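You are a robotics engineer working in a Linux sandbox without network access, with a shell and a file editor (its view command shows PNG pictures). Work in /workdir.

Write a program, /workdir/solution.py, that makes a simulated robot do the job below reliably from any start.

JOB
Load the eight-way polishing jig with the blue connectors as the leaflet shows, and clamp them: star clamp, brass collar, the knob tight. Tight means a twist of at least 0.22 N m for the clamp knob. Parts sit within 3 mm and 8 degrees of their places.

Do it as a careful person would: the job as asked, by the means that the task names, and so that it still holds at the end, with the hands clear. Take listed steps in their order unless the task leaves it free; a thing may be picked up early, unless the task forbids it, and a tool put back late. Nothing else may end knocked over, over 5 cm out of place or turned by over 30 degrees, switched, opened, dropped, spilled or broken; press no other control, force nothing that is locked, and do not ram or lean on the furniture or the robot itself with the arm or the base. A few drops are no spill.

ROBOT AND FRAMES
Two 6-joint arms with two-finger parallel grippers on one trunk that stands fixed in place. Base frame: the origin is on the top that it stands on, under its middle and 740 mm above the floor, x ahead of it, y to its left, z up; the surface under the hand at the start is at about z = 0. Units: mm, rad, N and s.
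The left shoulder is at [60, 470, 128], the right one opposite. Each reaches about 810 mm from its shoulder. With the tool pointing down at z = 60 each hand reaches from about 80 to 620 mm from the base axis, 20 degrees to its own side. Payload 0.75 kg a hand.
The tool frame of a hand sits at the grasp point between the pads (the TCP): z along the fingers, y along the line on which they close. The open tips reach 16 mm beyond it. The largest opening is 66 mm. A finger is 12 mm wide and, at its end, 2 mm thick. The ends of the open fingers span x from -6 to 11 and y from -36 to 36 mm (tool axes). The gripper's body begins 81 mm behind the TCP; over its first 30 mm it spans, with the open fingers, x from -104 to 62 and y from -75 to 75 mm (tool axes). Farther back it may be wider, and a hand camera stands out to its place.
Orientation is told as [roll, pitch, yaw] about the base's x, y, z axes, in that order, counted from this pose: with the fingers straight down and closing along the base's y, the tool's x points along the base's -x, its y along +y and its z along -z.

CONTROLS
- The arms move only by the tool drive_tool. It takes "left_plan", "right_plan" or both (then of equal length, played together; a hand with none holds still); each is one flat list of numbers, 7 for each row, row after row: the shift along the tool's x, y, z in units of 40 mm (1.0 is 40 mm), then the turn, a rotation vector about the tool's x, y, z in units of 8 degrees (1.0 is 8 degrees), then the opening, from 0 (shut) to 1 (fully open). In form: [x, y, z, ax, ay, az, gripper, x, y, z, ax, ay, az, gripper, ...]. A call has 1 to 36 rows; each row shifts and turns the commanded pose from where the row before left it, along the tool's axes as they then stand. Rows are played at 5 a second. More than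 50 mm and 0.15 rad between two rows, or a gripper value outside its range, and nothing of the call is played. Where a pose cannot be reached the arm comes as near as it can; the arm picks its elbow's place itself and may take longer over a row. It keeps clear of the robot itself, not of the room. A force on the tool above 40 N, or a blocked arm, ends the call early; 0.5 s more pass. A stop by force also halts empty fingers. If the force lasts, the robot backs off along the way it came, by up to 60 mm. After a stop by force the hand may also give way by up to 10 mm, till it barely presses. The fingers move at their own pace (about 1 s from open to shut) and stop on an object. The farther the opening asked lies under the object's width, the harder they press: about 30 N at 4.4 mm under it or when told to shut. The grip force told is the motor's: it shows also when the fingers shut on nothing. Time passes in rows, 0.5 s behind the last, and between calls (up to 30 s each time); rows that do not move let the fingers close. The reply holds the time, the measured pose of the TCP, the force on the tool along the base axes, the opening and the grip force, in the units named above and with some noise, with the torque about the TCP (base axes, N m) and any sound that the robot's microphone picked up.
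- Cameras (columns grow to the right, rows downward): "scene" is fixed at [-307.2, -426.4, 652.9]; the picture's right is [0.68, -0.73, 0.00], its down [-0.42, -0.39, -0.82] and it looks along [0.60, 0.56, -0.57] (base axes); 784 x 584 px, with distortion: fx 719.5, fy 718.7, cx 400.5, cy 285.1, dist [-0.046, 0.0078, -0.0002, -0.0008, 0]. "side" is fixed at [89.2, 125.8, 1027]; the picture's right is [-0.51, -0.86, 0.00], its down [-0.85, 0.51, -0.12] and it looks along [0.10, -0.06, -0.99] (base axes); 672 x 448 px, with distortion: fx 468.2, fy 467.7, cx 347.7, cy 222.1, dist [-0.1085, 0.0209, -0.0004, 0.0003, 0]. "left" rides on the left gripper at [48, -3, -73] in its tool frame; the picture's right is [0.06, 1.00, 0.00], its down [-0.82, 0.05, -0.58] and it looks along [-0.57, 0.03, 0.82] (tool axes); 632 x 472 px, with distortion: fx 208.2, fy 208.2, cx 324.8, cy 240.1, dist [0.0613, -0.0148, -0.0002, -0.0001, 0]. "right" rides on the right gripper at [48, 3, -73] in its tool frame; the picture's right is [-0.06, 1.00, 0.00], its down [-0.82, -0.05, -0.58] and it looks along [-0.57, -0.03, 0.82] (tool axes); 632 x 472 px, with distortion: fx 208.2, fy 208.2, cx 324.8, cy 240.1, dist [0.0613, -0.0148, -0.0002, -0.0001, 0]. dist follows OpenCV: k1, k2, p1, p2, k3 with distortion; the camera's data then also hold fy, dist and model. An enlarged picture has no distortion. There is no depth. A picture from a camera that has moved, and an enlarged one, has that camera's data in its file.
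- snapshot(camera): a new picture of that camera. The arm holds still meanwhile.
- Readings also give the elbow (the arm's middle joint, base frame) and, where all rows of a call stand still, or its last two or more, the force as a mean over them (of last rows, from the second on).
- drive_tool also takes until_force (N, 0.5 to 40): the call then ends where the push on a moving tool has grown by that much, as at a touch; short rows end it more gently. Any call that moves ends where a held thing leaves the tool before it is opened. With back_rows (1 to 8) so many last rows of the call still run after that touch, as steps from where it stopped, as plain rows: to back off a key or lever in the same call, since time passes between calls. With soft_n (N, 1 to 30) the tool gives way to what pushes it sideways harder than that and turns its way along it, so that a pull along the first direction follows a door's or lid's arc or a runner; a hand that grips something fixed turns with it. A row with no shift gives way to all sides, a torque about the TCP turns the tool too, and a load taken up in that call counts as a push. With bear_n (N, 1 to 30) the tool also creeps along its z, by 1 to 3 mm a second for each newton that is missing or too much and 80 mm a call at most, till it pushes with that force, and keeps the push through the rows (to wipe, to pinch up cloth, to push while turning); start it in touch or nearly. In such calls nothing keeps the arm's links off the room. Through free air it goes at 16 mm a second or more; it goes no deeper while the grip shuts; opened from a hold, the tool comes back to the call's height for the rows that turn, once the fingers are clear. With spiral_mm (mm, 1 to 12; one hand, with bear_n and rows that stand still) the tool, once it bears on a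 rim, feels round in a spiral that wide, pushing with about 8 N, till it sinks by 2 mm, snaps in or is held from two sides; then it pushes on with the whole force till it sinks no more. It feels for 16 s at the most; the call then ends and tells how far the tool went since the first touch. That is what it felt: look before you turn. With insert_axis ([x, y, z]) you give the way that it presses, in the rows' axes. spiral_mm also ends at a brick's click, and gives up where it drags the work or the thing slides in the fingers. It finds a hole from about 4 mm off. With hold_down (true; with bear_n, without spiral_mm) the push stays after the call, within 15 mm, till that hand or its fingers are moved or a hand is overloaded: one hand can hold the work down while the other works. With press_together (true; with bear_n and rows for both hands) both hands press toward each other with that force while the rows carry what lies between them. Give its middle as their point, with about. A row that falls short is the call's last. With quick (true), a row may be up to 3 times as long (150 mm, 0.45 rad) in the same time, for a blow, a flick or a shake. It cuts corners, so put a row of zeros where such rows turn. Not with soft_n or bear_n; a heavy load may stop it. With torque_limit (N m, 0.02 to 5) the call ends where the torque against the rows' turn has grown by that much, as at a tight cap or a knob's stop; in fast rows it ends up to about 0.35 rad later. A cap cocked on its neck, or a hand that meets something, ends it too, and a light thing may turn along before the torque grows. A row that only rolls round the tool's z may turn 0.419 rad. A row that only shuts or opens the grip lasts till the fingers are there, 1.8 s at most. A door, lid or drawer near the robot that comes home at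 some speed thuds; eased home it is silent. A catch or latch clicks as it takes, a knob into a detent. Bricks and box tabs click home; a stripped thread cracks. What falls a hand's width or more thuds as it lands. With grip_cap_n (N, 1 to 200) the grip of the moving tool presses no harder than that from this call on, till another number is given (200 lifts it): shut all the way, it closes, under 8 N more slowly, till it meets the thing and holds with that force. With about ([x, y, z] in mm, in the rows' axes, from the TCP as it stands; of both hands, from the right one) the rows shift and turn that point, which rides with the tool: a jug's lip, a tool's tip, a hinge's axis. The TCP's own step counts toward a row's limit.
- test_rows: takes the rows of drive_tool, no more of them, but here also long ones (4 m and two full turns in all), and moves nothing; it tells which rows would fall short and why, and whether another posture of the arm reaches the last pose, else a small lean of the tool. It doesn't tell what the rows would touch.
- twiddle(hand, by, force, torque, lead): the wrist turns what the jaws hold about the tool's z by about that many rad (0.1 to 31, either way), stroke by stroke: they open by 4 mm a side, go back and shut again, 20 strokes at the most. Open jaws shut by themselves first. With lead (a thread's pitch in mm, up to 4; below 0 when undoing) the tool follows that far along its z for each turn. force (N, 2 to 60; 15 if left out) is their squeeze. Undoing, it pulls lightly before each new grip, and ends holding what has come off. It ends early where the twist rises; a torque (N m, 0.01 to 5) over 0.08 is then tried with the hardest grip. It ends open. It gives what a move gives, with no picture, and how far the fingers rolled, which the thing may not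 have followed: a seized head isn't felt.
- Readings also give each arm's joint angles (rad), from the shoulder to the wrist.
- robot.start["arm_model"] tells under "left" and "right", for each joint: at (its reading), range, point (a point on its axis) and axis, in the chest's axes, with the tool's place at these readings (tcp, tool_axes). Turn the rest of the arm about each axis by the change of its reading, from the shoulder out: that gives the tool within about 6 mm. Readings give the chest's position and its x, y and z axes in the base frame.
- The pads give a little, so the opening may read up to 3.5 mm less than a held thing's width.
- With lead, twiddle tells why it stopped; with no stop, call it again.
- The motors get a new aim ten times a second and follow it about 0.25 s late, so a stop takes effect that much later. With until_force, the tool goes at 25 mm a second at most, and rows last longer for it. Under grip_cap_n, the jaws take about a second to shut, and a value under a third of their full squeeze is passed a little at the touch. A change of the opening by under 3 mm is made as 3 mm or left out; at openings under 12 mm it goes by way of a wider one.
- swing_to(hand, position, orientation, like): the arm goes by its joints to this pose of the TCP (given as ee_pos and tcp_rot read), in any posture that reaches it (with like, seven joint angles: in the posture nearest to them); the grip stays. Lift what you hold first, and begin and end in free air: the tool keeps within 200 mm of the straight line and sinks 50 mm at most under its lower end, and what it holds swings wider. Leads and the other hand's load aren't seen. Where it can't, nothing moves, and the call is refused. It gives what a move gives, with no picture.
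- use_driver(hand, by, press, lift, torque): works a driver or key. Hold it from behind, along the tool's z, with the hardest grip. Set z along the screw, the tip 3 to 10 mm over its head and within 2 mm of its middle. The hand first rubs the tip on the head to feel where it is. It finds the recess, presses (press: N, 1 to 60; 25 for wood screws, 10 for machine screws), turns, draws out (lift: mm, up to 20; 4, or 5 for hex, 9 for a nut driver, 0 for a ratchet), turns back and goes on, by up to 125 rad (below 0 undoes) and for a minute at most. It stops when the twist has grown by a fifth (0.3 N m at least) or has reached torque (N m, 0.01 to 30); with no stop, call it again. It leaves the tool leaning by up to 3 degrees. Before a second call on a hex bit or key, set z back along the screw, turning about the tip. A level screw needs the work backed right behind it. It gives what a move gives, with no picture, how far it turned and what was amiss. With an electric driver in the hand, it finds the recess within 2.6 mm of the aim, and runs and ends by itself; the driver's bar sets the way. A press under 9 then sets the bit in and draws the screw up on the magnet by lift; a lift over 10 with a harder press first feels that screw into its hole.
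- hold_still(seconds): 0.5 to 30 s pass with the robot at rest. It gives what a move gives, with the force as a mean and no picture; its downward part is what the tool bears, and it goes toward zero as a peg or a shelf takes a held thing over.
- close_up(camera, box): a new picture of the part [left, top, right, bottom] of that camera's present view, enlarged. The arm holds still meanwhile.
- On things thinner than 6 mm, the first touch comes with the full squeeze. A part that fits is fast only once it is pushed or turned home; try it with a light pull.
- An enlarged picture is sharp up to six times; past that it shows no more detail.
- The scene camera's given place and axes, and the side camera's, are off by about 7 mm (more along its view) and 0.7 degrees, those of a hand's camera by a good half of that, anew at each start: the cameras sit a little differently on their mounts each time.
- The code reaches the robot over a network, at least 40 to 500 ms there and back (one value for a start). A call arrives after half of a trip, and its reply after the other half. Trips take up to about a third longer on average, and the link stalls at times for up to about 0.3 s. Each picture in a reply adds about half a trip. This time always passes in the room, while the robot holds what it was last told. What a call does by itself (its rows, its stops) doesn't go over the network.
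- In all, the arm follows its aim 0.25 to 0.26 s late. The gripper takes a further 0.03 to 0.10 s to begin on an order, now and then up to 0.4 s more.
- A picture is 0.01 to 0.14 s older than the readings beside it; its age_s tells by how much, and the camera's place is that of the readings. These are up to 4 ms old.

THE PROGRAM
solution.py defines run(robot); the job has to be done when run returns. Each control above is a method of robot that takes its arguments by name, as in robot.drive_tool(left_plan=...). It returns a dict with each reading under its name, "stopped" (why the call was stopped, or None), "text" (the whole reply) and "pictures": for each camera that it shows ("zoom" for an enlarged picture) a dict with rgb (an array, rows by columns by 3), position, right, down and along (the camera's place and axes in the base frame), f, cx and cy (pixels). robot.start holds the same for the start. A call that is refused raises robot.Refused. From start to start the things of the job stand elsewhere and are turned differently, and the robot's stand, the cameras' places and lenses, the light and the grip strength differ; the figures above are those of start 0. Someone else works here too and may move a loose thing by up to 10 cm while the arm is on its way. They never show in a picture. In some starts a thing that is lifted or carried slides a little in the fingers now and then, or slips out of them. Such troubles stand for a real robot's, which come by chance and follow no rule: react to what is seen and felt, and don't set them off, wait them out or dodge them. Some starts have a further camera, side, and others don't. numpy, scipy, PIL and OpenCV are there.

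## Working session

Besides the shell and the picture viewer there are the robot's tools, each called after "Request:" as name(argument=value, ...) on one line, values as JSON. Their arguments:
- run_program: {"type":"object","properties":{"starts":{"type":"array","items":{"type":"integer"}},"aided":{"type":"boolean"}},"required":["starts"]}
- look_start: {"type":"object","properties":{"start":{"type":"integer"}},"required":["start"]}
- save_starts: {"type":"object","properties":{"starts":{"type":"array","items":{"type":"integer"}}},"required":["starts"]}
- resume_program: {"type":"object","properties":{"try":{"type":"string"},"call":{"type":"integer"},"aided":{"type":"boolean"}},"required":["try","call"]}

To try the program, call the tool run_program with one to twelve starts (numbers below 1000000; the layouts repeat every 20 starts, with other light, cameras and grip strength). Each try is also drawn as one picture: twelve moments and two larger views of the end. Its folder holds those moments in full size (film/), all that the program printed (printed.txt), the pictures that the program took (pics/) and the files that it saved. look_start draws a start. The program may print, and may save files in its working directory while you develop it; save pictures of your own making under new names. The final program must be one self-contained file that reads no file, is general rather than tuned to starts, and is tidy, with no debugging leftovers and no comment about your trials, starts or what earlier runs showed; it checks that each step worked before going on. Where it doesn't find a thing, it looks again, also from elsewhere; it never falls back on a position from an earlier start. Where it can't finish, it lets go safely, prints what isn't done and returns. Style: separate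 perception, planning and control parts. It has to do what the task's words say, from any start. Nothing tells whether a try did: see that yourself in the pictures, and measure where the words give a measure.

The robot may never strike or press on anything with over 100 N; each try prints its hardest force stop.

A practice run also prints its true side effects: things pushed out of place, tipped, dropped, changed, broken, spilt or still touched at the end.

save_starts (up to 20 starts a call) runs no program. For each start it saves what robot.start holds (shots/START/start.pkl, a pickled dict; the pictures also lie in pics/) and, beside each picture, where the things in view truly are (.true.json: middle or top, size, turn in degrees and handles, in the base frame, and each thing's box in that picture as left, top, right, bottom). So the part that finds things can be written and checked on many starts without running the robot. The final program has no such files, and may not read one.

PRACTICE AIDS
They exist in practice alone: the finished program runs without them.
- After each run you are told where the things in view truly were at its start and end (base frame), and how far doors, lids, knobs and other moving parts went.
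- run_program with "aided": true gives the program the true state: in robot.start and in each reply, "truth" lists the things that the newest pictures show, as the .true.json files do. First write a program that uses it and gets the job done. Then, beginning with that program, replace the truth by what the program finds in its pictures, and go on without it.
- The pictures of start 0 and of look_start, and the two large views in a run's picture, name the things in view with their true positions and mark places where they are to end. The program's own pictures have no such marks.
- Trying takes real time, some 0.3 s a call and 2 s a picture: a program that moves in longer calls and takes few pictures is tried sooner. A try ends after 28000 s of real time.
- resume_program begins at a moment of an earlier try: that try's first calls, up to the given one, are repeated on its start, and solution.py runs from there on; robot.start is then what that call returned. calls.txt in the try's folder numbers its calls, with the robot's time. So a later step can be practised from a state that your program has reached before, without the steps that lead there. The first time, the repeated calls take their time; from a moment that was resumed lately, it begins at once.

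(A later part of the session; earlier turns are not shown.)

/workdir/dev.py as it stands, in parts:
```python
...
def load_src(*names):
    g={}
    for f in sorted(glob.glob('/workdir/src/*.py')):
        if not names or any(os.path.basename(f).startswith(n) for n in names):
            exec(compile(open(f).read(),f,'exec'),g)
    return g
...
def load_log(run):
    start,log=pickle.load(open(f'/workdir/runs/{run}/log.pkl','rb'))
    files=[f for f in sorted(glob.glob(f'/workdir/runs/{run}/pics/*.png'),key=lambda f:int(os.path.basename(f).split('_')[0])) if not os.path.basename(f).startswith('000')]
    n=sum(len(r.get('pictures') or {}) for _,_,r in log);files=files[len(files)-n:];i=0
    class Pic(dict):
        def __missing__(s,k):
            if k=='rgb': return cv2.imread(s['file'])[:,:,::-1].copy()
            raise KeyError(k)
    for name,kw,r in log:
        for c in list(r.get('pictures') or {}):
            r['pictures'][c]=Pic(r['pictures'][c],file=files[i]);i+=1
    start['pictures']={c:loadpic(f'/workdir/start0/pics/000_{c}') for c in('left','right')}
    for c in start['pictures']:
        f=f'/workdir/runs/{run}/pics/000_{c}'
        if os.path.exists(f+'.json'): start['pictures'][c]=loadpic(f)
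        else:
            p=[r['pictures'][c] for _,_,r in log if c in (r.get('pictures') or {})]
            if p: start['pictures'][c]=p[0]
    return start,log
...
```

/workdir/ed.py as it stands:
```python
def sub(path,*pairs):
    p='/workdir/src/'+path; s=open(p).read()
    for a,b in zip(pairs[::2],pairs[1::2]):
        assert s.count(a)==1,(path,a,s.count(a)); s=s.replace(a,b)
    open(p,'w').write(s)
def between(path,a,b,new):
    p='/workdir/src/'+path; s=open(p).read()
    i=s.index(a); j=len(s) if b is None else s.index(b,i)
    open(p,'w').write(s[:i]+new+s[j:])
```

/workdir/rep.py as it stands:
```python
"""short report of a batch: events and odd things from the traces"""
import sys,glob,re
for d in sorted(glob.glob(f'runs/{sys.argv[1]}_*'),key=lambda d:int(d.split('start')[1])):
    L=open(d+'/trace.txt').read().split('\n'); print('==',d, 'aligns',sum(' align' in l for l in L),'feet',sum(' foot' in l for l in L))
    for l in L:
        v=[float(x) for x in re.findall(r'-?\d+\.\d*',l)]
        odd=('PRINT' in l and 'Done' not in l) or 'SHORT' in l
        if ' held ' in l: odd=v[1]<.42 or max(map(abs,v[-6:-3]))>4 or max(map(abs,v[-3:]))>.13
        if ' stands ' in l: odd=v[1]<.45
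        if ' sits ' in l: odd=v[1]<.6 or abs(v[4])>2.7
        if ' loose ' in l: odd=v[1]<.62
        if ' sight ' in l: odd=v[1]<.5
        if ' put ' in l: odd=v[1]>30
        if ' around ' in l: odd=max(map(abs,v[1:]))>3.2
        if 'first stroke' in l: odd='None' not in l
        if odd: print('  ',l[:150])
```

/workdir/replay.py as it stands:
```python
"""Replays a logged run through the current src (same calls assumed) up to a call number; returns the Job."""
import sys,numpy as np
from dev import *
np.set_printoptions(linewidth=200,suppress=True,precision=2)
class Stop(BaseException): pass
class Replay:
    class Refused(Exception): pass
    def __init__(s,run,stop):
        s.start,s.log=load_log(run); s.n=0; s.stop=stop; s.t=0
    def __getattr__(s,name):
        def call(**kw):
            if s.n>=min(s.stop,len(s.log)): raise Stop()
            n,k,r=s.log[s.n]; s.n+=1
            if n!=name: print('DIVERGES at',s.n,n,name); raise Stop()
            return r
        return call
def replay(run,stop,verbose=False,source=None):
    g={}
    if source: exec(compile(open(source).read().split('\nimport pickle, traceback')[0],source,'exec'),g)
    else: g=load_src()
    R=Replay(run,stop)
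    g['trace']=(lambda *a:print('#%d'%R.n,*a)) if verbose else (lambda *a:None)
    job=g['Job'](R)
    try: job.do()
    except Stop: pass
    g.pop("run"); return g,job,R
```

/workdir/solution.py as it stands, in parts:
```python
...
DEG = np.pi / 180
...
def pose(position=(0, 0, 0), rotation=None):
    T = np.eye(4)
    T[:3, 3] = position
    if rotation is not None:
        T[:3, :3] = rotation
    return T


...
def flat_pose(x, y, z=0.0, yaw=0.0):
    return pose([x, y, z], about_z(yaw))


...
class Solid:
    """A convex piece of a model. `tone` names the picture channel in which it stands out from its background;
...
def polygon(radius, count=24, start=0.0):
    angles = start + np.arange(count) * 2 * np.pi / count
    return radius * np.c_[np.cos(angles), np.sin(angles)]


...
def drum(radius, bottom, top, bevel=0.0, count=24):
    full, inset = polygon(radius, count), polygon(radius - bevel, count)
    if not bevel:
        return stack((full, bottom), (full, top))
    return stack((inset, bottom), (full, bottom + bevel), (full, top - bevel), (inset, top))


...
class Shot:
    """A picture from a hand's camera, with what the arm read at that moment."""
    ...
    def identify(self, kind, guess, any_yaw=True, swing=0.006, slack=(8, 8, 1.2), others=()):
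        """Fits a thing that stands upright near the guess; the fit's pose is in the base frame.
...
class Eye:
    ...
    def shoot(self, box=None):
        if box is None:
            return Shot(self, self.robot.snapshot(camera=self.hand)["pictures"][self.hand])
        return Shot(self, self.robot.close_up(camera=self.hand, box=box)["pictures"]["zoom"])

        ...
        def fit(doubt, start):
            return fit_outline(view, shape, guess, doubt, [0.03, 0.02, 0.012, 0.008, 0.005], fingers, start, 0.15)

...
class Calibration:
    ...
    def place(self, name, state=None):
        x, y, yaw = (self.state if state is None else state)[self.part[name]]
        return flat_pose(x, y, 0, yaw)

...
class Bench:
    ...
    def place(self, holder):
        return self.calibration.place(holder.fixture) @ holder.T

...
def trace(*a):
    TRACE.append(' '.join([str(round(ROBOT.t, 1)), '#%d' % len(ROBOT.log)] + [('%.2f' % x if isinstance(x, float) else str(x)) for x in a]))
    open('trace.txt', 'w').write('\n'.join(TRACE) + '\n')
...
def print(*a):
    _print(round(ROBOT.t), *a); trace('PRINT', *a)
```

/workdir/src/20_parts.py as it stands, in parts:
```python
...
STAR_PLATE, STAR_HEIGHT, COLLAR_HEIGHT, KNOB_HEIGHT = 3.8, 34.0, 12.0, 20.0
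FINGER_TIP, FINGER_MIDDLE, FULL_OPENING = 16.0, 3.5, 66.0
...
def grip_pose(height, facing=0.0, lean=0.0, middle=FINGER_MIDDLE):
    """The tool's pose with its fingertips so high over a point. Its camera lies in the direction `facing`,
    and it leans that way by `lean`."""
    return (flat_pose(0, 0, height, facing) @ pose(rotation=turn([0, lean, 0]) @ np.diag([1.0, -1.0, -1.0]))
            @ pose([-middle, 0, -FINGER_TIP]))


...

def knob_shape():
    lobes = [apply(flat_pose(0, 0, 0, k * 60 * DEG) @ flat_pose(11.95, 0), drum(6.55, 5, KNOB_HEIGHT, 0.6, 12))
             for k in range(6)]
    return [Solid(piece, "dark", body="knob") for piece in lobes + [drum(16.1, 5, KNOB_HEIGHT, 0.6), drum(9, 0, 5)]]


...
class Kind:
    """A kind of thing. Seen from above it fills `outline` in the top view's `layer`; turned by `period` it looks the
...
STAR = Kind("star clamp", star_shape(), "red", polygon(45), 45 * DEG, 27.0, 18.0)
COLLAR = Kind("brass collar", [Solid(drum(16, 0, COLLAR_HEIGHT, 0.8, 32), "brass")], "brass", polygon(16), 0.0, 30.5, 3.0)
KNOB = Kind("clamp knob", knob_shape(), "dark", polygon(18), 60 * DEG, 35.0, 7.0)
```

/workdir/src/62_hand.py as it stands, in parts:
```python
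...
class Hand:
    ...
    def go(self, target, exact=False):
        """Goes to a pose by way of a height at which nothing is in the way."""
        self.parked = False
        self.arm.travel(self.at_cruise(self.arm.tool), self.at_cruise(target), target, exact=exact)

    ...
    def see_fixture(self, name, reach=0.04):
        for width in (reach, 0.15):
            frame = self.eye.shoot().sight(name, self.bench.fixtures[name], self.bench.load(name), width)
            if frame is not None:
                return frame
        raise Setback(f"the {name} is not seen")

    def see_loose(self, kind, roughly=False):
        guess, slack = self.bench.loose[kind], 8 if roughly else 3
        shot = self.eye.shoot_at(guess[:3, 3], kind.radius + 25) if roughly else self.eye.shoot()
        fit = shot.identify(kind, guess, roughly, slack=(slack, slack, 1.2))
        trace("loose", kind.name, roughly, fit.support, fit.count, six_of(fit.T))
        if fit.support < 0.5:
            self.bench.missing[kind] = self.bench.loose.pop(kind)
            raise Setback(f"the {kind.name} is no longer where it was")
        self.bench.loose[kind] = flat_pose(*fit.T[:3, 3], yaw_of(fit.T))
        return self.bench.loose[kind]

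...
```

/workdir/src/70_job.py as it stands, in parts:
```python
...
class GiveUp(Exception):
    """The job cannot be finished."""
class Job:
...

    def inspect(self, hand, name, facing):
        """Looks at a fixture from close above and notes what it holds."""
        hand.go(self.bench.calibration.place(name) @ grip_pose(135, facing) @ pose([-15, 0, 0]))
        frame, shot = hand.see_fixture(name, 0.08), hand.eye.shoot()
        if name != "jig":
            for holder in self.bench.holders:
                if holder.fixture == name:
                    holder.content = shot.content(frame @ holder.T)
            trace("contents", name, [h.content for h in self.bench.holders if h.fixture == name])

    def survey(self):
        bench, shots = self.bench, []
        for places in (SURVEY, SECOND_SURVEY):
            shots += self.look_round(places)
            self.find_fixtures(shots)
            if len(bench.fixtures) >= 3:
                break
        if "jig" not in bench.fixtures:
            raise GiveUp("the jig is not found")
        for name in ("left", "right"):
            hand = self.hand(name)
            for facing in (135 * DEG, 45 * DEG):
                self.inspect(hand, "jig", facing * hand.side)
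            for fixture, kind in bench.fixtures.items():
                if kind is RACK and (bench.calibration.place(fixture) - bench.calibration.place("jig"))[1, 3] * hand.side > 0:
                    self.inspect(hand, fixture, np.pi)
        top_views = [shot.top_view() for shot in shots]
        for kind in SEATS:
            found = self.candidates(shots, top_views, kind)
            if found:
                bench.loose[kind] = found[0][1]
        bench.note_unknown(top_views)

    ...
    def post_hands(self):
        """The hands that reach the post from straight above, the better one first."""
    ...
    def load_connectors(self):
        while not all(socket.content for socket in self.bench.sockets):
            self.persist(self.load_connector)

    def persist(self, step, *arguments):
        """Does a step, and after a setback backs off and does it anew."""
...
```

View /tmp/m.png

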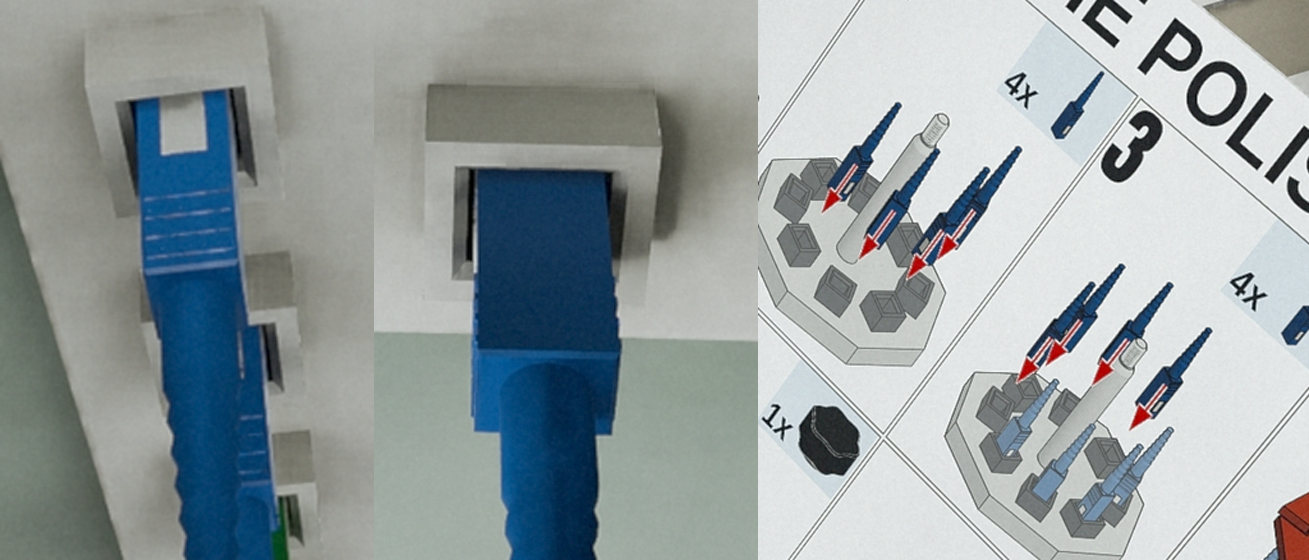

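```bash
cd /workdir; grep -vE ' (sight) ' runs/027_start77/trace.txt | awk -F'#' '{split($2,a," "); if(a[1]>=335&&a[1]<=364)print}' | cut -c1-130; cat > pics.py <<'E'
"""pics.py run:call[:gamma] ... -> /tmp/m.png"""
from dev import *
import sys
ims=[];cache={}
for a in sys.argv[1:]:
    run,n=a.split(':')
    if run not in cache: cache[run]=load_log(run)[1]
    p=list(cache[run][int(n)-1][2]['pictures'].values())[0]
    im=cv2.resize((255*(p['rgb'][:,:,::-1]/255)**.75).astype(np.uint8),(474,354)); cv2.putText(im,a,(2,14),0,.5,(0,255,255),1); ims.append(im)
ims+=[ims[0]*0]*(-len(ims)%3 if len(ims)>3 else 0)
cv2.imwrite('/tmp/m.png',np.vstack([np.hstack(ims[i:i+3]) for i in range(0,len(ims),3)]))
E
python3 pics.py 027_start77:356 027_start71:336 027_start77:405
```

```text
496.7 #335 loose brass collar False 0.87 39 [350.22 -61.15   2.6    0.     0.    -0.1 ]
496.7 #335 align [-0.47 -0.72 -0.48] [ 0.06 -0.07  2.28]
498.9 #337 loose brass collar False 0.80 39 [350.42 -61.42   2.62  -0.     0.    -0.11]
498.9 #337 align [-0.69 -0.5   1.75] [-0.17  0.02  1.92]
501.3 #339 loose brass collar False 0.84 57 [350.39 -61.25   2.26   0.     0.    -0.09]
501.3 #339 around brass collar [ 0.95 -1.95  1.45]
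505.4 #342 held brass collar 0.82 111 [ 0.01 -0.13  0.92 -0.03 -0.    0.  ]
513.6 #344 held brass collar 0.74 103 [-0.01 -0.04  0.69  0.    0.    0.  ]
519.2 #346 set down [164.28 -28.21  -0.48]
523.9 #349 fetch brass collar {'right': np.float64(15.006721983142626), 'left': np.float64(0.018342597447371035)} ['left']
528.7 #351 grip brass collar 0.02 105.38 0.00
534.0 #353 loose brass collar True 0.89 119 [165.87 -28.55   0.13   0.    -0.     2.64]
534.0 #354 grip brass collar 0.02 106.08 0.00
536.4 #356 loose brass collar False 0.00 0 [165.87 -28.55   0.13   0.    -0.     2.64]
536.4 #356 PRINT Setback: the brass collar is no longer where it was
554.1 #362 candidates brass collar [(0.79, [207.0, 1.0])]
554.1 #362 fetch brass collar {'right': np.float64(15.641000405244457), 'left': np.float64(0.6401443966192731)} ['left']
560.2 #364 grip brass collar 0.64 0.10 0.00
```

View /tmp/m.png

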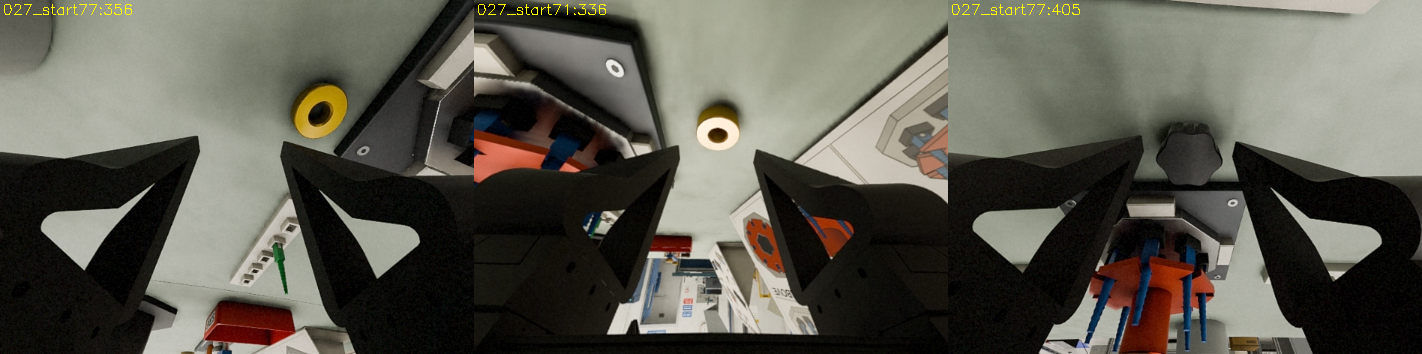

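```bash
cd /workdir && python3 - <<'E'
from ed import *
sub('20_parts.py','''COLLAR = Kind("brass collar", [Solid(drum(16, 0, COLLAR_HEIGHT, 0.8, 32), "brass")], "brass", polygon(16), 0.0, 30.5, 3.0)''',
'''COLLAR = Kind("brass collar", collar_shape(), "brass", polygon(16), 0.0, 30.5, 3.0, [collar_shape(glaring=True)])''',
'''def knob_shape():''','''def collar_shape(glaring=False):
    """Where its top mirrors a lamp, that shows white instead of yellow."""
    if not glaring:
        return [Solid(drum(16, 0, COLLAR_HEIGHT, 0.8, 32), "brass")]
    return [Solid(drum(16, 0, COLLAR_HEIGHT - 1, 0.8, 32), "brass", body="collar"),
            Solid(drum(15.6, COLLAR_HEIGHT - 1, COLLAR_HEIGHT, count=32), "light", body="collar")]


def knob_shape():''')
sub('62_hand.py','if fit.support < 0.5:','if fit.support < 0.4:')
sub('70_job.py','''        while not all(socket.content for socket in self.bench.sockets):
            self.persist(self.load_connector)
''','''        for _ in range(30):
            if all(socket.content for socket in self.bench.sockets) and self.persist(self.confirm_sockets):
                return
            self.persist(self.load_connector)
        raise GiveUp("the connectors do not stay in their sockets")

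    def confirm_sockets(self):
        """Looks, from several sides if need be, whether a blue connector stands in every socket."""
        hand, doubtful = self.hand(self.post_hands()[0]), self.bench.sockets
        for facing in (135, 45, 180, 90):
            contents = self.inspect(hand, "jig", facing * DEG * hand.side)
            doubtful = [socket for socket in doubtful if contents[socket] != "blue"]
            if not doubtful:
                return True
        for socket in doubtful:
            socket.content = None
        return False
''')
between('70_job.py','    def inspect(','    def survey(','''    def inspect(self, hand, name, facing):
        """Looks at a fixture from close above; returns what its holders seem to hold."""
        hand.arm.opening = FULL_OPENING
        hand.go(self.bench.calibration.place(name) @ grip_pose(135, facing) @ pose([-15, 0, 0]))
        frame, shot = hand.see_fixture(name, 0.08), hand.eye.shoot()
        contents = {holder: shot.content(frame @ holder.T) for holder in self.bench.holders if holder.fixture == name}
        trace("contents", name, list(contents.values()))
        return contents

    def take_stock(self, rack):
        side = (self.bench.calibration.place(rack) - self.bench.calibration.place("jig"))[1, 3]
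        for slot, content in self.inspect(self.hand("left" if side > 0 else "right"), rack, np.pi).items():
            slot.content = content

''')
sub('70_job.py','self.inspect(hand, fixture, np.pi)\n','self.take_stock(fixture)\n')
s=open('rep.py').read().replace("'Done' not in l)","'Done' not in l and 'knob took' not in l)").replace("odd=v[1]<.5\n","odd=v[1]<.5 and v[0]>45\n")
open('rep.py','w').write(s)
E
sh build.sh; python3 rep.py 024; cat > t22.py <<'E'
from replay import *
g0,job,R=replay('027_start71',336,source='runs/027_start71/solution.py')
g=load_src(); globals().update(g)
h=job.hands['left']; shot=Shot(h.eye,R.log[335][2]['pictures']['left']); shot.held=None
for looks in (COLLAR.looks[:1],COLLAR.looks[1:]):
    COLLAR2=Kind('c',looks[0],'brass',polygon(16),0,30,3)
    h.arm.reply=R.log[334][2]; shot.joints=h.arm.joints; shot.width=h.arm.width
    f=shot.identify(COLLAR2,flat_pose(420,23.4,-1.8),False,slack=(3,3,1.2)); print(f.support,f.count,f.T[:3,3])
E
python3 t22.py
```

```text
1861 solution.py
== runs/024_start41 aligns 80 feet 23
   489.3 #321 held star clamp 0.87 299 [ 3.75 -3.68  1.05 -0.18 -0.19 -0.  ]
   492.9 #322 PRINT Setback: the place for the star clamp is not free
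   504.7 #326 held star clamp 0.94 329 [ 3.29 -3.12  0.97 -0.16 -0.16  0.  ]
== runs/024_start74 aligns 91 feet 23
0.5111111111111111 23 [420.24  23.44  -1.81]
0.9056603773584906 48 [420.07  23.43  -1.65]
```

Request:
run_program(starts=[80,82,84,85,86,87,90,93,95,96,98,99], aided=true)

```text
start 80: the program ran to its end; ended at 735 s after 467 calls; force stops 0; side effects: none; picture: runs/028_start80/film.png
truly, at the start (base frame, mm): unpolished connector middle [240.0, 279.0, 36.0], turned -90.0 degrees; unpolished connector middle [240.0, 247.0, 36.0], turned -90.0 degrees; unpolished connector middle [240.0, 183.0, 36.0], turned -90.0 degrees; unpolished connector middle [240.0, 151.0, 36.0], turned -90.0 degrees; unpolished connector middle [240.0, -151.0, 36.0], turned -90.0 degrees; unpolished connector middle [240.0, -215.0, 36.0], turned -90.0 degrees; unpolished connector middle [240.0, -247.0, 36.0], turned -90.0 degrees; unpolished connector middle [240.0, -279.0, 36.0], turned -90.0 degrees; star clamp middle [344.0, 327.0, 17.0], turned 115.0 degrees; brass collar middle [387.0, -94.0, 6.0], turned -49.0 degrees; clamp knob middle [314.0, -292.0, 10.0], turned 58.0 degrees; unpolished connector middle [240.0, -183.0, 36.0], turned -90.0 degrees; unpolished connector middle [240.0, 215.0, 36.0], turned -90.0 degrees; eight-way polishing jig middle [305.0, 0.0, 56.0], turned -90.0 degrees; leaflet middle [574.0, 79.0, 133.0], turned -100.0 degrees; scrap tray middle [310.0, -460.0, 18.0], turned -90.0 degrees
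truly, at the end (base frame, mm): unpolished connector middle [341.0, -1.0, 48.0], turned 88.0 degrees; unpolished connector middle [306.0, 36.0, 48.0], turned 179.0 degrees; unpolished connector middle [331.0, 25.0, 48.0], turned 133.0 degrees; unpolished connector middle [280.0, 26.0, 48.0], turned -137.0 degrees; unpolished connector middle [279.0, -25.0, 48.0], turned -46.0 degrees; unpolished connector middle [304.0, -36.0, 48.0], turned -1.0 degrees; unpolished connector middle [269.0, 1.0, 48.0], turned 88.0 degrees; unpolished connector middle [330.0, -26.0, 48.0], turned 44.0 degrees; star clamp middle [305.0, 0.0, 63.0], turned 134.0 degrees; brass collar middle [305.0, 0.0, 86.0], turned 109.0 degrees; clamp knob middle [305.0, 0.0, 102.0], turned -65.0 degrees; brass thumb nut middle [305.0, -600.0, 53.0], turned -90.0 degrees; scrap tray middle [310.0, -460.0, 18.0], turned -90.0 degrees; guide pulley middle [305.0, -642.0, 23.0], turned -90.0 degrees; bridge bar middle [305.0, -700.0, 41.0], turned -90.0 degrees; capstan roller middle [305.0, -700.0, 23.0], turned -90.0 degrees
440 Setback: the star clamp is no longer where it was
726 The knob took a twist of 0.34 N m.
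726 Done: eight connectors loaded; star clamp, collar and knob on; the knob tight.

start 82: the program ran to its end; ended at 957 s after 468 calls; force stops 0; side effects: none; picture: runs/028_start82/film.png
truly, at the start (base frame, mm): unpolished connector middle [240.0, 329.0, 36.0], turned -90.0 degrees; unpolished connector middle [240.0, 297.0, 36.0], turned -90.0 degrees; unpolished connector middle [240.0, 233.0, 36.0], turned -90.0 degrees; unpolished connector middle [240.0, 201.0, 36.0], turned -90.0 degrees; unpolished connector middle [240.0, -101.0, 36.0], turned -90.0 degrees; unpolished connector middle [240.0, -165.0, 36.0], turned -90.0 degrees; unpolished connector middle [240.0, -197.0, 36.0], turned -90.0 degrees; unpolished connector middle [240.0, -229.0, 36.0], turned -90.0 degrees; star clamp middle [131.0, 131.0, 17.0], turned -113.0 degrees; brass collar middle [408.0, -153.0, 6.0], turned -77.0 degrees; clamp knob middle [370.0, -95.0, 10.0], turned 3.0 degrees; unpolished connector middle [240.0, -133.0, 36.0], turned -90.0 degrees; eight-way polishing jig middle [305.0, 50.0, 56.0], turned -90.0 degrees; unpolished connector middle [240.0, 265.0, 36.0], turned -90.0 degrees; leaflet middle [583.0, 14.0, 133.0], turned -95.0 degrees; scrap tray middle [310.0, -410.0, 18.0], turned -90.0 degrees
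truly, at the end (base frame, mm): unpolished connector middle [341.0, 48.0, 48.0], turned 88.0 degrees; unpolished connector middle [331.0, 74.0, 48.0], turned 133.0 degrees; unpolished connector middle [306.0, 86.0, 48.0], turned 178.0 degrees; unpolished connector middle [281.0, 77.0, 48.0], turned -137.0 degrees; unpolished connector middle [269.0, 52.0, 48.0], turned -93.0 degrees; unpolished connector middle [328.0, 23.0, 48.0], turned 43.0 degrees; unpolished connector middle [278.0, 26.0, 48.0], turned -48.0 degrees; unpolished connector middle [304.0, 14.0, 48.0], turned -2.0 degrees; star clamp middle [305.0, 50.0, 63.0], turned -93.0 degrees; brass collar middle [305.0, 50.0, 86.0], turned -151.0 degrees; clamp knob middle [305.0, 50.0, 102.0], turned -130.0 degrees; brass thumb nut middle [305.0, -550.0, 53.0], turned -90.0 degrees; scrap tray middle [310.0, -410.0, 18.0], turned -90.0 degrees; guide pulley middle [305.0, -592.0, 23.0], turned -90.0 degrees; bridge bar middle [305.0, -650.0, 41.0], turned -90.0 degrees; capstan roller middle [305.0, -650.0, 23.0], turned -90.0 degrees
945 The knob took a twist of 0.35 N m.
945 Done: eight connectors loaded; star clamp, collar and knob on; the knob tight.

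start 84: the program ran to its end; ended at 906 s after 513 calls; force stops 0; side effects: none; picture: runs/028_start84/film.png
truly, at the start (base frame, mm): unpolished connector middle [190.0, 379.0, 36.0], turned -90.0 degrees; unpolished connector middle [190.0, 347.0, 36.0], turned -90.0 degrees; unpolished connector middle [190.0, 283.0, 36.0], turned -90.0 degrees; unpolished connector middle [190.0, 251.0, 36.0], turned -90.0 degrees; unpolished connector middle [190.0, -51.0, 36.0], turned -90.0 degrees; unpolished connector middle [190.0, -115.0, 36.0], turned -90.0 degrees; unpolished connector middle [190.0, -147.0, 36.0], turned -90.0 degrees; unpolished connector middle [190.0, -179.0, 36.0], turned -90.0 degrees; star clamp middle [275.0, 268.0, 17.0], turned -153.0 degrees; brass collar middle [390.0, 264.0, 6.0], turned 69.0 degrees; clamp knob middle [281.0, -144.0, 10.0], turned -17.0 degrees; brass thumb nut middle [255.0, -500.0, 53.0], turned -90.0 degrees; leaflet middle [519.0, -600.0, 133.0], turned -90.0 degrees; guide pulley middle [255.0, -542.0, 23.0], turned -90.0 degrees; bridge bar middle [255.0, -600.0, 41.0], turned -90.0 degrees; unpolished connector middle [190.0, 315.0, 36.0], turned -90.0 degrees
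truly, at the end (base frame, mm): unpolished connector middle [256.0, 136.0, 48.0], turned -2.0 degrees; unpolished connector middle [291.0, 99.0, 48.0], turned -92.0 degrees; unpolished connector middle [230.0, 127.0, 48.0], turned -137.0 degrees; unpolished connector middle [219.0, 102.0, 48.0], turned -92.0 degrees; unpolished connector middle [229.0, 76.0, 48.0], turned -47.0 degrees; unpolished connector middle [254.0, 64.0, 48.0], turned -2.0 degrees; unpolished connector middle [280.0, 74.0, 48.0], turned 43.0 degrees; star clamp middle [255.0, 100.0, 63.0], turned 177.0 degrees; brass collar middle [255.0, 100.0, 86.0], turned -177.0 degrees; clamp knob middle [255.0, 100.0, 102.0], turned -162.0 degrees; brass thumb nut middle [255.0, -500.0, 53.0], turned -90.0 degrees; guide pulley middle [255.0, -542.0, 23.0], turned -90.0 degrees; bridge bar middle [255.0, -600.0, 41.0], turned -90.0 degrees; capstan roller middle [255.0, -600.0, 23.0], turned -90.0 degrees; scrap tray middle [260.0, -360.0, 18.0], turned -90.0 degrees; guide head plate middle [255.0, -600.0, 27.0], turned -90.0 degrees
896 The knob took a twist of 0.43 N m.
896 Done: eight connectors loaded; star clamp, collar and knob on; the knob tight.

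start 85: the program ran to its end; ended at 1061 s after 535 calls; force stops 0; side effects: none; picture: runs/028_start85/film.png
truly, at the start (base frame, mm): unpolished connector middle [240.0, 429.0, 36.0], turned -90.0 degrees; unpolished connector middle [240.0, 397.0, 36.0], turned -90.0 degrees; unpolished connector middle [240.0, 333.0, 36.0], turned -90.0 degrees; unpolished connector middle [240.0, 301.0, 36.0], turned -90.0 degrees; unpolished connector middle [240.0, -1.0, 36.0], turned -90.0 degrees; unpolished connector middle [240.0, -65.0, 36.0], turned -90.0 degrees; unpolished connector middle [240.0, -97.0, 36.0], turned -90.0 degrees; unpolished connector middle [240.0, -129.0, 36.0], turned -90.0 degrees; star clamp middle [108.0, 135.0, 17.0], turned 39.0 degrees; brass collar middle [325.0, -167.0, 6.0], turned -162.0 degrees; clamp knob middle [164.0, 22.0, 10.0], turned -100.0 degrees; brass thumb nut middle [305.0, -450.0, 53.0], turned -90.0 degrees; guide pulley middle [305.0, -492.0, 23.0], turned -90.0 degrees; bridge bar middle [305.0, -550.0, 41.0], turned -90.0 degrees; capstan roller middle [305.0, -550.0, 23.0], turned -90.0 degrees; leaflet middle [569.0, -550.0, 133.0], turned -90.0 degrees
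truly, at the end (base frame, mm): unpolished connector middle [330.0, 124.0, 48.0], turned -137.0 degrees; unpolished connector middle [306.0, 186.0, 48.0], turned 178.0 degrees; unpolished connector middle [281.0, 176.0, 48.0], turned -137.0 degrees; unpolished connector middle [269.0, 151.0, 48.0], turned -92.0 degrees; unpolished connector middle [331.0, 175.0, 48.0], turned 135.0 degrees; unpolished connector middle [341.0, 149.0, 48.0], turned 88.0 degrees; unpolished connector middle [279.0, 125.0, 48.0], turned -47.0 degrees; unpolished connector middle [304.0, 114.0, 48.0], turned -2.0 degrees; star clamp middle [305.0, 150.0, 63.0], turned 88.0 degrees; brass collar middle [305.0, 150.0, 86.0], turned -122.0 degrees; clamp knob middle [305.0, 150.0, 102.0], turned 89.0 degrees; brass thumb nut middle [305.0, -450.0, 53.0], turned -90.0 degrees; bridge bar middle [305.0, -550.0, 41.0], turned -90.0 degrees; guide pulley middle [305.0, -492.0, 23.0], turned -90.0 degrees; capstan roller middle [305.0, -550.0, 23.0], turned -90.0 degrees; unpolished connector middle [240.0, 365.0, 36.0], turned -90.0 degrees
842 Setback: the clamp knob is no longer where it was
1050 The knob took a twist of 0.32 N m.
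1050 Done: eight connectors loaded; star clamp, collar and knob on; the knob tight.

start 86: the program ran to its end; ended at 789 s after 490 calls; force stops 0; side effects: none; picture: runs/028_start86/film.png
truly, at the start (base frame, mm): unpolished connector middle [240.0, 429.0, 36.0], turned -90.0 degrees; unpolished connector middle [240.0, 397.0, 36.0], turned -90.0 degrees; unpolished connector middle [240.0, 333.0, 36.0], turned -90.0 degrees; unpolished connector middle [240.0, 301.0, 36.0], turned -90.0 degrees; unpolished connector middle [240.0, -1.0, 36.0], turned -90.0 degrees; unpolished connector middle [240.0, -65.0, 36.0], turned -90.0 degrees; unpolished connector middle [240.0, -97.0, 36.0], turned -90.0 degrees; unpolished connector middle [240.0, -129.0, 36.0], turned -90.0 degrees; star clamp middle [72.0, 196.0, 17.0], turned -42.0 degrees; brass collar middle [112.0, -129.0, 6.0], turned 76.0 degrees; clamp knob middle [170.0, 74.0, 10.0], turned 160.0 degrees; brass thumb nut middle [305.0, -450.0, 53.0], turned -90.0 degrees; bridge bar middle [305.0, -550.0, 41.0], turned -90.0 degrees; guide pulley middle [305.0, -492.0, 23.0], turned -90.0 degrees; capstan roller middle [305.0, -550.0, 23.0], turned -90.0 degrees; leaflet middle [569.0, -550.0, 133.0], turned -90.0 degrees
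truly, at the end (base frame, mm): unpolished connector middle [331.0, 174.0, 48.0], turned 133.0 degrees; unpolished connector middle [281.0, 177.0, 48.0], turned -138.0 degrees; unpolished connector middle [306.0, 186.0, 48.0], turned 178.0 degrees; unpolished connector middle [269.0, 152.0, 48.0], turned -92.0 degrees; unpolished connector middle [328.0, 123.0, 48.0], turned -138.0 degrees; unpolished connector middle [341.0, 147.0, 48.0], turned 88.0 degrees; unpolished connector middle [278.0, 126.0, 48.0], turned -48.0 degrees; unpolished connector middle [302.0, 114.0, 48.0], turned -2.0 degrees; star clamp middle [305.0, 150.0, 63.0], turned -93.0 degrees; brass collar middle [305.0, 150.0, 86.0], turned -161.0 degrees; clamp knob middle [305.0, 150.0, 102.0], turned 0.0 degrees; brass thumb nut middle [305.0, -450.0, 53.0], turned -90.0 degrees; bridge bar middle [305.0, -550.0, 41.0], turned -90.0 degrees; guide pulley middle [305.0, -492.0, 23.0], turned -90.0 degrees; capstan roller middle [305.0, -550.0, 23.0], turned -90.0 degrees; unpolished connector middle [240.0, 365.0, 36.0], turned -90.0 degrees
486 Setback: the brass collar is no longer where it was
780 The knob took a twist of 0.31 N m.
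780 Done: eight connectors loaded; star clamp, collar and knob on; the knob tight.

start 87: the program ran to its end; ended at 928 s after 536 calls; force stops 0; side effects: none; picture: runs/028_start87/film.png
truly, at the start (base frame, mm): unpolished connector middle [240.0, 329.0, 36.0], turned -90.0 degrees; unpolished connector middle [240.0, 297.0, 36.0], turned -90.0 degrees; unpolished connector middle [240.0, 233.0, 36.0], turned -90.0 degrees; unpolished connector middle [240.0, 201.0, 36.0], turned -90.0 degrees; unpolished connector middle [240.0, -101.0, 36.0], turned -90.0 degrees; unpolished connector middle [240.0, -165.0, 36.0], turned -90.0 degrees; unpolished connector middle [240.0, -197.0, 36.0], turned -90.0 degrees; unpolished connector middle [240.0, -229.0, 36.0], turned -90.0 degrees; star clamp middle [341.0, 292.0, 17.0], turned 173.0 degrees; brass collar middle [350.0, -155.0, 6.0], turned -94.0 degrees; clamp knob middle [165.0, -99.0, 10.0], turned 18.0 degrees; eight-way polishing jig middle [305.0, 50.0, 56.0], turned -90.0 degrees; unpolished connector middle [240.0, -133.0, 36.0], turned -90.0 degrees; leaflet middle [535.0, 146.0, 133.0], turned -83.0 degrees; unpolished connector middle [240.0, 265.0, 36.0], turned -90.0 degrees; scrap tray middle [310.0, -410.0, 18.0], turned -90.0 degrees
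truly, at the end (base frame, mm): unpolished connector middle [341.0, 50.0, 48.0], turned 89.0 degrees; unpolished connector middle [330.0, 75.0, 48.0], turned 134.0 degrees; unpolished connector middle [306.0, 86.0, 48.0], turned 178.0 degrees; unpolished connector middle [280.0, 76.0, 48.0], turned -136.0 degrees; unpolished connector middle [269.0, 51.0, 48.0], turned -92.0 degrees; unpolished connector middle [330.0, 24.0, 48.0], turned 44.0 degrees; unpolished connector middle [279.0, 25.0, 48.0], turned -47.0 degrees; unpolished connector middle [304.0, 14.0, 48.0], turned -1.0 degrees; star clamp middle [305.0, 50.0, 63.0], turned 179.0 degrees; brass collar middle [305.0, 50.0, 86.0], turned -23.0 degrees; clamp knob middle [305.0, 50.0, 102.0], turned -157.0 degrees; brass thumb nut middle [305.0, -550.0, 53.0], turned -90.0 degrees; scrap tray middle [310.0, -410.0, 18.0], turned -90.0 degrees; guide pulley middle [305.0, -592.0, 23.0], turned -90.0 degrees; bridge bar middle [305.0, -650.0, 41.0], turned -90.0 degrees; capstan roller middle [305.0, -650.0, 23.0], turned -90.0 degrees
918 The knob took a twist of 0.37 N m.
918 Done: eight connectors loaded; star clamp, collar and knob on; the knob tight.

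start 90: the program ran to its end; ended at 803 s after 486 calls; force stops 0; side effects: none; picture: runs/028_start90/film.png
truly, at the start (base frame, mm): unpolished connector middle [240.0, 279.0, 36.0], turned -90.0 degrees; unpolished connector middle [240.0, 247.0, 36.0], turned -90.0 degrees; unpolished connector middle [240.0, 183.0, 36.0], turned -90.0 degrees; unpolished connector middle [240.0, 151.0, 36.0], turned -90.0 degrees; unpolished connector middle [240.0, -151.0, 36.0], turned -90.0 degrees; unpolished connector middle [240.0, -215.0, 36.0], turned -90.0 degrees; unpolished connector middle [240.0, -247.0, 36.0], turned -90.0 degrees; unpolished connector middle [240.0, -279.0, 36.0], turned -90.0 degrees; star clamp middle [84.0, 140.0, 17.0], turned 174.0 degrees; brass collar middle [315.0, -97.0, 6.0], turned -153.0 degrees; clamp knob middle [401.0, -157.0, 10.0], turned -161.0 degrees; unpolished connector middle [240.0, 215.0, 36.0], turned -90.0 degrees; unpolished connector middle [240.0, -183.0, 36.0], turned -90.0 degrees; eight-way polishing jig middle [305.0, 0.0, 56.0], turned -90.0 degrees; leaflet middle [596.0, 112.0, 133.0], turned -97.0 degrees; scrap tray middle [310.0, -460.0, 18.0], turned -90.0 degrees
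truly, at the end (base frame, mm): unpolished connector middle [341.0, -1.0, 48.0], turned 88.0 degrees; unpolished connector middle [331.0, 25.0, 48.0], turned 133.0 degrees; unpolished connector middle [306.0, 36.0, 48.0], turned 178.0 degrees; unpolished connector middle [280.0, 26.0, 48.0], turned -136.0 degrees; unpolished connector middle [279.0, -25.0, 48.0], turned -47.0 degrees; unpolished connector middle [304.0, -36.0, 48.0], turned -2.0 degrees; unpolished connector middle [269.0, 1.0, 48.0], turned 88.0 degrees; unpolished connector middle [330.0, -26.0, 48.0], turned 43.0 degrees; star clamp middle [305.0, 0.0, 63.0], turned 133.0 degrees; brass collar middle [305.0, 0.0, 86.0], turned -1.0 degrees; clamp knob middle [305.0, 0.0, 102.0], turned 25.0 degrees; brass thumb nut middle [305.0, -600.0, 53.0], turned -90.0 degrees; scrap tray middle [310.0, -460.0, 18.0], turned -90.0 degrees; guide pulley middle [305.0, -642.0, 23.0], turned -90.0 degrees; bridge bar middle [305.0, -700.0, 41.0], turned -90.0 degrees; capstan roller middle [305.0, -700.0, 23.0], turned -90.0 degrees
541 Setback: the star clamp sticks 27 mm over its place
794 The knob took a twist of 0.38 N m.
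794 Done: eight connectors loaded; star clamp, collar and knob on; the knob tight.

start 93: the program ran to its end; ended at 743 s after 456 calls; force stops 0; side effects: none; picture: runs/028_start93/film.png
truly, at the start (base frame, mm): unpolished connector middle [240.0, 329.0, 36.0], turned -90.0 degrees; unpolished connector middle [240.0, 297.0, 36.0], turned -90.0 degrees; unpolished connector middle [240.0, 233.0, 36.0], turned -90.0 degrees; unpolished connector middle [240.0, 201.0, 36.0], turned -90.0 degrees; unpolished connector middle [240.0, -101.0, 36.0], turned -90.0 degrees; unpolished connector middle [240.0, -165.0, 36.0], turned -90.0 degrees; unpolished connector middle [240.0, -197.0, 36.0], turned -90.0 degrees; unpolished connector middle [240.0, -229.0, 36.0], turned -90.0 degrees; star clamp middle [325.0, 225.0, 17.0], turned 101.0 degrees; brass collar middle [183.0, -51.0, 6.0], turned -88.0 degrees; clamp knob middle [43.0, -207.0, 10.0], turned 40.0 degrees; unpolished connector middle [240.0, -133.0, 36.0], turned -90.0 degrees; eight-way polishing jig middle [305.0, 50.0, 56.0], turned -90.0 degrees; unpolished connector middle [240.0, 265.0, 36.0], turned -90.0 degrees; leaflet middle [506.0, 176.0, 133.0], turned -86.0 degrees; scrap tray middle [310.0, -410.0, 18.0], turned -90.0 degrees
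truly, at the end (base frame, mm): unpolished connector middle [331.0, 74.0, 48.0], turned 133.0 degrees; unpolished connector middle [341.0, 49.0, 48.0], turned 89.0 degrees; unpolished connector middle [306.0, 86.0, 48.0], turned -2.0 degrees; unpolished connector middle [280.0, 76.0, 48.0], turned -137.0 degrees; unpolished connector middle [269.0, 51.0, 48.0], turned -92.0 degrees; unpolished connector middle [279.0, 25.0, 48.0], turned -47.0 degrees; unpolished connector middle [305.0, 14.0, 48.0], turned -2.0 degrees; unpolished connector middle [330.0, 25.0, 48.0], turned 43.0 degrees; star clamp middle [305.0, 50.0, 63.0], turned 133.0 degrees; brass collar middle [305.0, 50.0, 86.0], turned 61.0 degrees; clamp knob middle [305.0, 50.0, 102.0], turned -39.0 degrees; brass thumb nut middle [305.0, -550.0, 53.0], turned -90.0 degrees; scrap tray middle [310.0, -410.0, 18.0], turned -90.0 degrees; guide pulley middle [305.0, -592.0, 23.0], turned -90.0 degrees; bridge bar middle [305.0, -650.0, 41.0], turned -90.0 degrees; capstan roller middle [305.0, -650.0, 23.0], turned -90.0 degrees
733 The knob took a twist of 0.36 N m.
733 Done: eight connectors loaded; star clamp, collar and knob on; the knob tight.

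start 95: the program ran to its end; ended at 835 s after 527 calls; force stops 0; side effects: none; picture: runs/028_start95/film.png
truly, at the start (base frame, mm): unpolished connector middle [240.0, 329.0, 36.0], turned -90.0 degrees; unpolished connector middle [240.0, 297.0, 36.0], turned -90.0 degrees; unpolished connector middle [240.0, 233.0, 36.0], turned -90.0 degrees; unpolished connector middle [240.0, 201.0, 36.0], turned -90.0 degrees; unpolished connector middle [240.0, -101.0, 36.0], turned -90.0 degrees; unpolished connector middle [240.0, -165.0, 36.0], turned -90.0 degrees; unpolished connector middle [240.0, -197.0, 36.0], turned -90.0 degrees; unpolished connector middle [240.0, -229.0, 36.0], turned -90.0 degrees; star clamp middle [349.0, 352.0, 17.0], turned -17.0 degrees; brass collar middle [424.0, -215.0, 6.0], turned 23.0 degrees; clamp knob middle [136.0, -12.0, 10.0], turned 71.0 degrees; eight-way polishing jig middle [305.0, 50.0, 56.0], turned -90.0 degrees; unpolished connector middle [240.0, -133.0, 36.0], turned -90.0 degrees; unpolished connector middle [240.0, 265.0, 36.0], turned -90.0 degrees; leaflet middle [553.0, 106.0, 133.0], turned -97.0 degrees
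truly, at the end (base frame, mm): unpolished connector middle [341.0, 49.0, 48.0], turned 88.0 degrees; unpolished connector middle [331.0, 74.0, 48.0], turned 133.0 degrees; unpolished connector middle [306.0, 86.0, 48.0], turned 178.0 degrees; unpolished connector middle [280.0, 76.0, 48.0], turned -136.0 degrees; unpolished connector middle [269.0, 51.0, 48.0], turned -92.0 degrees; unpolished connector middle [330.0, 24.0, 48.0], turned 43.0 degrees; unpolished connector middle [279.0, 25.0, 48.0], turned -46.0 degrees; unpolished connector middle [304.0, 14.0, 48.0], turned -2.0 degrees; star clamp middle [305.0, 50.0, 63.0], turned -47.0 degrees; brass collar middle [305.0, 50.0, 86.0], turned -175.0 degrees; clamp knob middle [305.0, 50.0, 102.0], turned -154.0 degrees; brass thumb nut middle [305.0, -550.0, 53.0], turned -90.0 degrees; scrap tray middle [310.0, -410.0, 18.0], turned -90.0 degrees; guide pulley middle [305.0, -592.0, 23.0], turned -90.0 degrees; bridge bar middle [305.0, -650.0, 41.0], turned -90.0 degrees; capstan roller middle [305.0, -650.0, 23.0], turned -90.0 degrees
825 The knob took a twist of 0.36 N m.
825 Done: eight connectors loaded; star clamp, collar and knob on; the knob tight.

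start 96: the program ran to its end; ended at 1005 s after 544 calls; force stops 0; side effects: none; picture: runs/028_start96/film.png
truly, at the start (base frame, mm): unpolished connector middle [240.0, 329.0, 36.0], turned -90.0 degrees; unpolished connector middle [240.0, 297.0, 36.0], turned -90.0 degrees; unpolished connector middle [240.0, 233.0, 36.0], turned -90.0 degrees; unpolished connector middle [240.0, 201.0, 36.0], turned -90.0 degrees; unpolished connector middle [240.0, -101.0, 36.0], turned -90.0 degrees; unpolished connector middle [240.0, -165.0, 36.0], turned -90.0 degrees; unpolished connector middle [240.0, -197.0, 36.0], turned -90.0 degrees; unpolished connector middle [240.0, -229.0, 36.0], turned -90.0 degrees; star clamp middle [362.0, 207.0, 17.0], turned -67.0 degrees; brass collar middle [374.0, -66.0, 6.0], turned 94.0 degrees; clamp knob middle [305.0, -95.0, 10.0], turned 26.0 degrees; unpolished connector middle [240.0, 265.0, 36.0], turned -90.0 degrees; eight-way polishing jig middle [305.0, 50.0, 56.0], turned -90.0 degrees; unpolished connector middle [240.0, -133.0, 36.0], turned -90.0 degrees; leaflet middle [599.0, 17.0, 133.0], turned -101.0 degrees; scrap tray middle [310.0, -410.0, 18.0], turned -90.0 degrees
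truly, at the end (base frame, mm): unpolished connector middle [341.0, 49.0, 48.0], turned 89.0 degrees; unpolished connector middle [331.0, 75.0, 48.0], turned 133.0 degrees; unpolished connector middle [306.0, 86.0, 48.0], turned -2.0 degrees; unpolished connector middle [280.0, 76.0, 48.0], turned -137.0 degrees; unpolished connector middle [269.0, 51.0, 48.0], turned -92.0 degrees; unpolished connector middle [330.0, 24.0, 48.0], turned 44.0 degrees; unpolished connector middle [279.0, 25.0, 48.0], turned -47.0 degrees; unpolished connector middle [304.0, 14.0, 48.0], turned -2.0 degrees; star clamp middle [305.0, 50.0, 63.0], turned -92.0 degrees; brass collar middle [305.0, 50.0, 86.0], turned 63.0 degrees; clamp knob middle [305.0, 50.0, 102.0], turned 172.0 degrees; brass thumb nut middle [305.0, -550.0, 53.0], turned -90.0 degrees; scrap tray middle [310.0, -410.0, 18.0], turned -90.0 degrees; guide pulley middle [305.0, -592.0, 23.0], turned -90.0 degrees; bridge bar middle [305.0, -650.0, 41.0], turned -90.0 degrees; capstan roller middle [305.0, -650.0, 23.0], turned -90.0 degrees
634 Setback: the star clamp sticks 26 mm over its place
994 The knob took a twist of 0.39 N m.
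994 Done: eight connectors loaded; star clamp, collar and knob on; the knob tight.

start 98: the program ran to its end; ended at 808 s after 498 calls; force stops 0; side effects: none; picture: runs/028_start98/film.png
truly, at the start (base frame, mm): unpolished connector middle [240.0, 329.0, 36.0], turned -90.0 degrees; unpolished connector middle [240.0, 297.0, 36.0], turned -90.0 degrees; unpolished connector middle [240.0, 233.0, 36.0], turned -90.0 degrees; unpolished connector middle [240.0, 201.0, 36.0], turned -90.0 degrees; unpolished connector middle [240.0, -101.0, 36.0], turned -90.0 degrees; unpolished connector middle [240.0, -165.0, 36.0], turned -90.0 degrees; unpolished connector middle [240.0, -197.0, 36.0], turned -90.0 degrees; unpolished connector middle [240.0, -229.0, 36.0], turned -90.0 degrees; star clamp middle [353.0, 293.0, 17.0], turned 58.0 degrees; brass collar middle [357.0, 182.0, 6.0], turned 122.0 degrees; clamp knob middle [398.0, -180.0, 10.0], turned -166.0 degrees; unpolished connector middle [240.0, -133.0, 36.0], turned -90.0 degrees; eight-way polishing jig middle [305.0, 50.0, 56.0], turned -90.0 degrees; unpolished connector middle [240.0, 265.0, 36.0], turned -90.0 degrees; leaflet middle [537.0, 78.0, 133.0], turned -88.0 degrees; scrap tray middle [310.0, -410.0, 18.0], turned -90.0 degrees
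truly, at the end (base frame, mm): unpolished connector middle [341.0, 49.0, 48.0], turned 89.0 degrees; unpolished connector middle [331.0, 75.0, 48.0], turned 135.0 degrees; unpolished connector middle [306.0, 86.0, 48.0], turned 179.0 degrees; unpolished connector middle [280.0, 76.0, 48.0], turned -137.0 degrees; unpolished connector middle [269.0, 51.0, 48.0], turned -92.0 degrees; unpolished connector middle [330.0, 24.0, 48.0], turned 44.0 degrees; unpolished connector middle [279.0, 25.0, 48.0], turned -47.0 degrees; unpolished connector middle [305.0, 14.0, 48.0], turned -2.0 degrees; star clamp middle [305.0, 50.0, 63.0], turned 43.0 degrees; brass collar middle [305.0, 50.0, 86.0], turned -149.0 degrees; clamp knob middle [305.0, 50.0, 102.0], turned 131.0 degrees; brass thumb nut middle [305.0, -550.0, 53.0], turned -90.0 degrees; scrap tray middle [310.0, -410.0, 18.0], turned -90.0 degrees; guide pulley middle [305.0, -592.0, 23.0], turned -90.0 degrees; bridge bar middle [305.0, -650.0, 41.0], turned -90.0 degrees; capstan roller middle [305.0, -650.0, 23.0], turned -90.0 degrees
522 Setback: the brass collar is no longer where it was
797 The knob took a twist of 0.39 N m.
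797 Done: eight connectors loaded; star clamp, collar and knob on; the knob tight.

start 99: the program ran to its end; ended at 805 s after 473 calls; force stops 0; side effects: none; picture: runs/028_start99/film.png
truly, at the start (base frame, mm): unpolished connector middle [190.0, 329.0, 36.0], turned -90.0 degrees; unpolished connector middle [190.0, 297.0, 36.0], turned -90.0 degrees; unpolished connector middle [190.0, 233.0, 36.0], turned -90.0 degrees; unpolished connector middle [190.0, 201.0, 36.0], turned -90.0 degrees; unpolished connector middle [190.0, -101.0, 36.0], turned -90.0 degrees; unpolished connector middle [190.0, -165.0, 36.0], turned -90.0 degrees; unpolished connector middle [190.0, -197.0, 36.0], turned -90.0 degrees; unpolished connector middle [190.0, -229.0, 36.0], turned -90.0 degrees; star clamp middle [293.0, 225.0, 17.0], turned -157.0 degrees; brass collar middle [405.0, 137.0, 6.0], turned 115.0 degrees; clamp knob middle [348.0, -107.0, 10.0], turned 70.0 degrees; eight-way polishing jig middle [255.0, 50.0, 56.0], turned -90.0 degrees; leaflet middle [558.0, 41.0, 133.0], turned -91.0 degrees; unpolished connector middle [190.0, -133.0, 36.0], turned -90.0 degrees; unpolished connector middle [190.0, 265.0, 36.0], turned -90.0 degrees; scrap tray middle [260.0, -410.0, 18.0], turned -90.0 degrees
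truly, at the end (base frame, mm): unpolished connector middle [231.0, 77.0, 48.0], turned 43.0 degrees; unpolished connector middle [291.0, 50.0, 48.0], turned 88.0 degrees; unpolished connector middle [281.0, 75.0, 48.0], turned 133.0 degrees; unpolished connector middle [256.0, 86.0, 48.0], turned 178.0 degrees; unpolished connector middle [219.0, 51.0, 48.0], turned -92.0 degrees; unpolished connector middle [280.0, 24.0, 48.0], turned 43.0 degrees; unpolished connector middle [229.0, 25.0, 48.0], turned -47.0 degrees; unpolished connector middle [254.0, 14.0, 48.0], turned -2.0 degrees; star clamp middle [255.0, 50.0, 63.0], turned 178.0 degrees; brass collar middle [255.0, 51.0, 86.0], turned -133.0 degrees; clamp knob middle [255.0, 50.0, 102.0], turned -161.0 degrees; brass thumb nut middle [255.0, -550.0, 53.0], turned -90.0 degrees; scrap tray middle [260.0, -410.0, 18.0], turned -90.0 degrees; guide pulley middle [255.0, -592.0, 23.0], turned -90.0 degrees; bridge bar middle [255.0, -650.0, 41.0], turned -90.0 degrees; capstan roller middle [255.0, -650.0, 23.0], turned -90.0 degrees
795 The knob took a twist of 0.33 N m.
795 Done: eight connectors loaded; star clamp, collar and knob on; the knob tight.
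```

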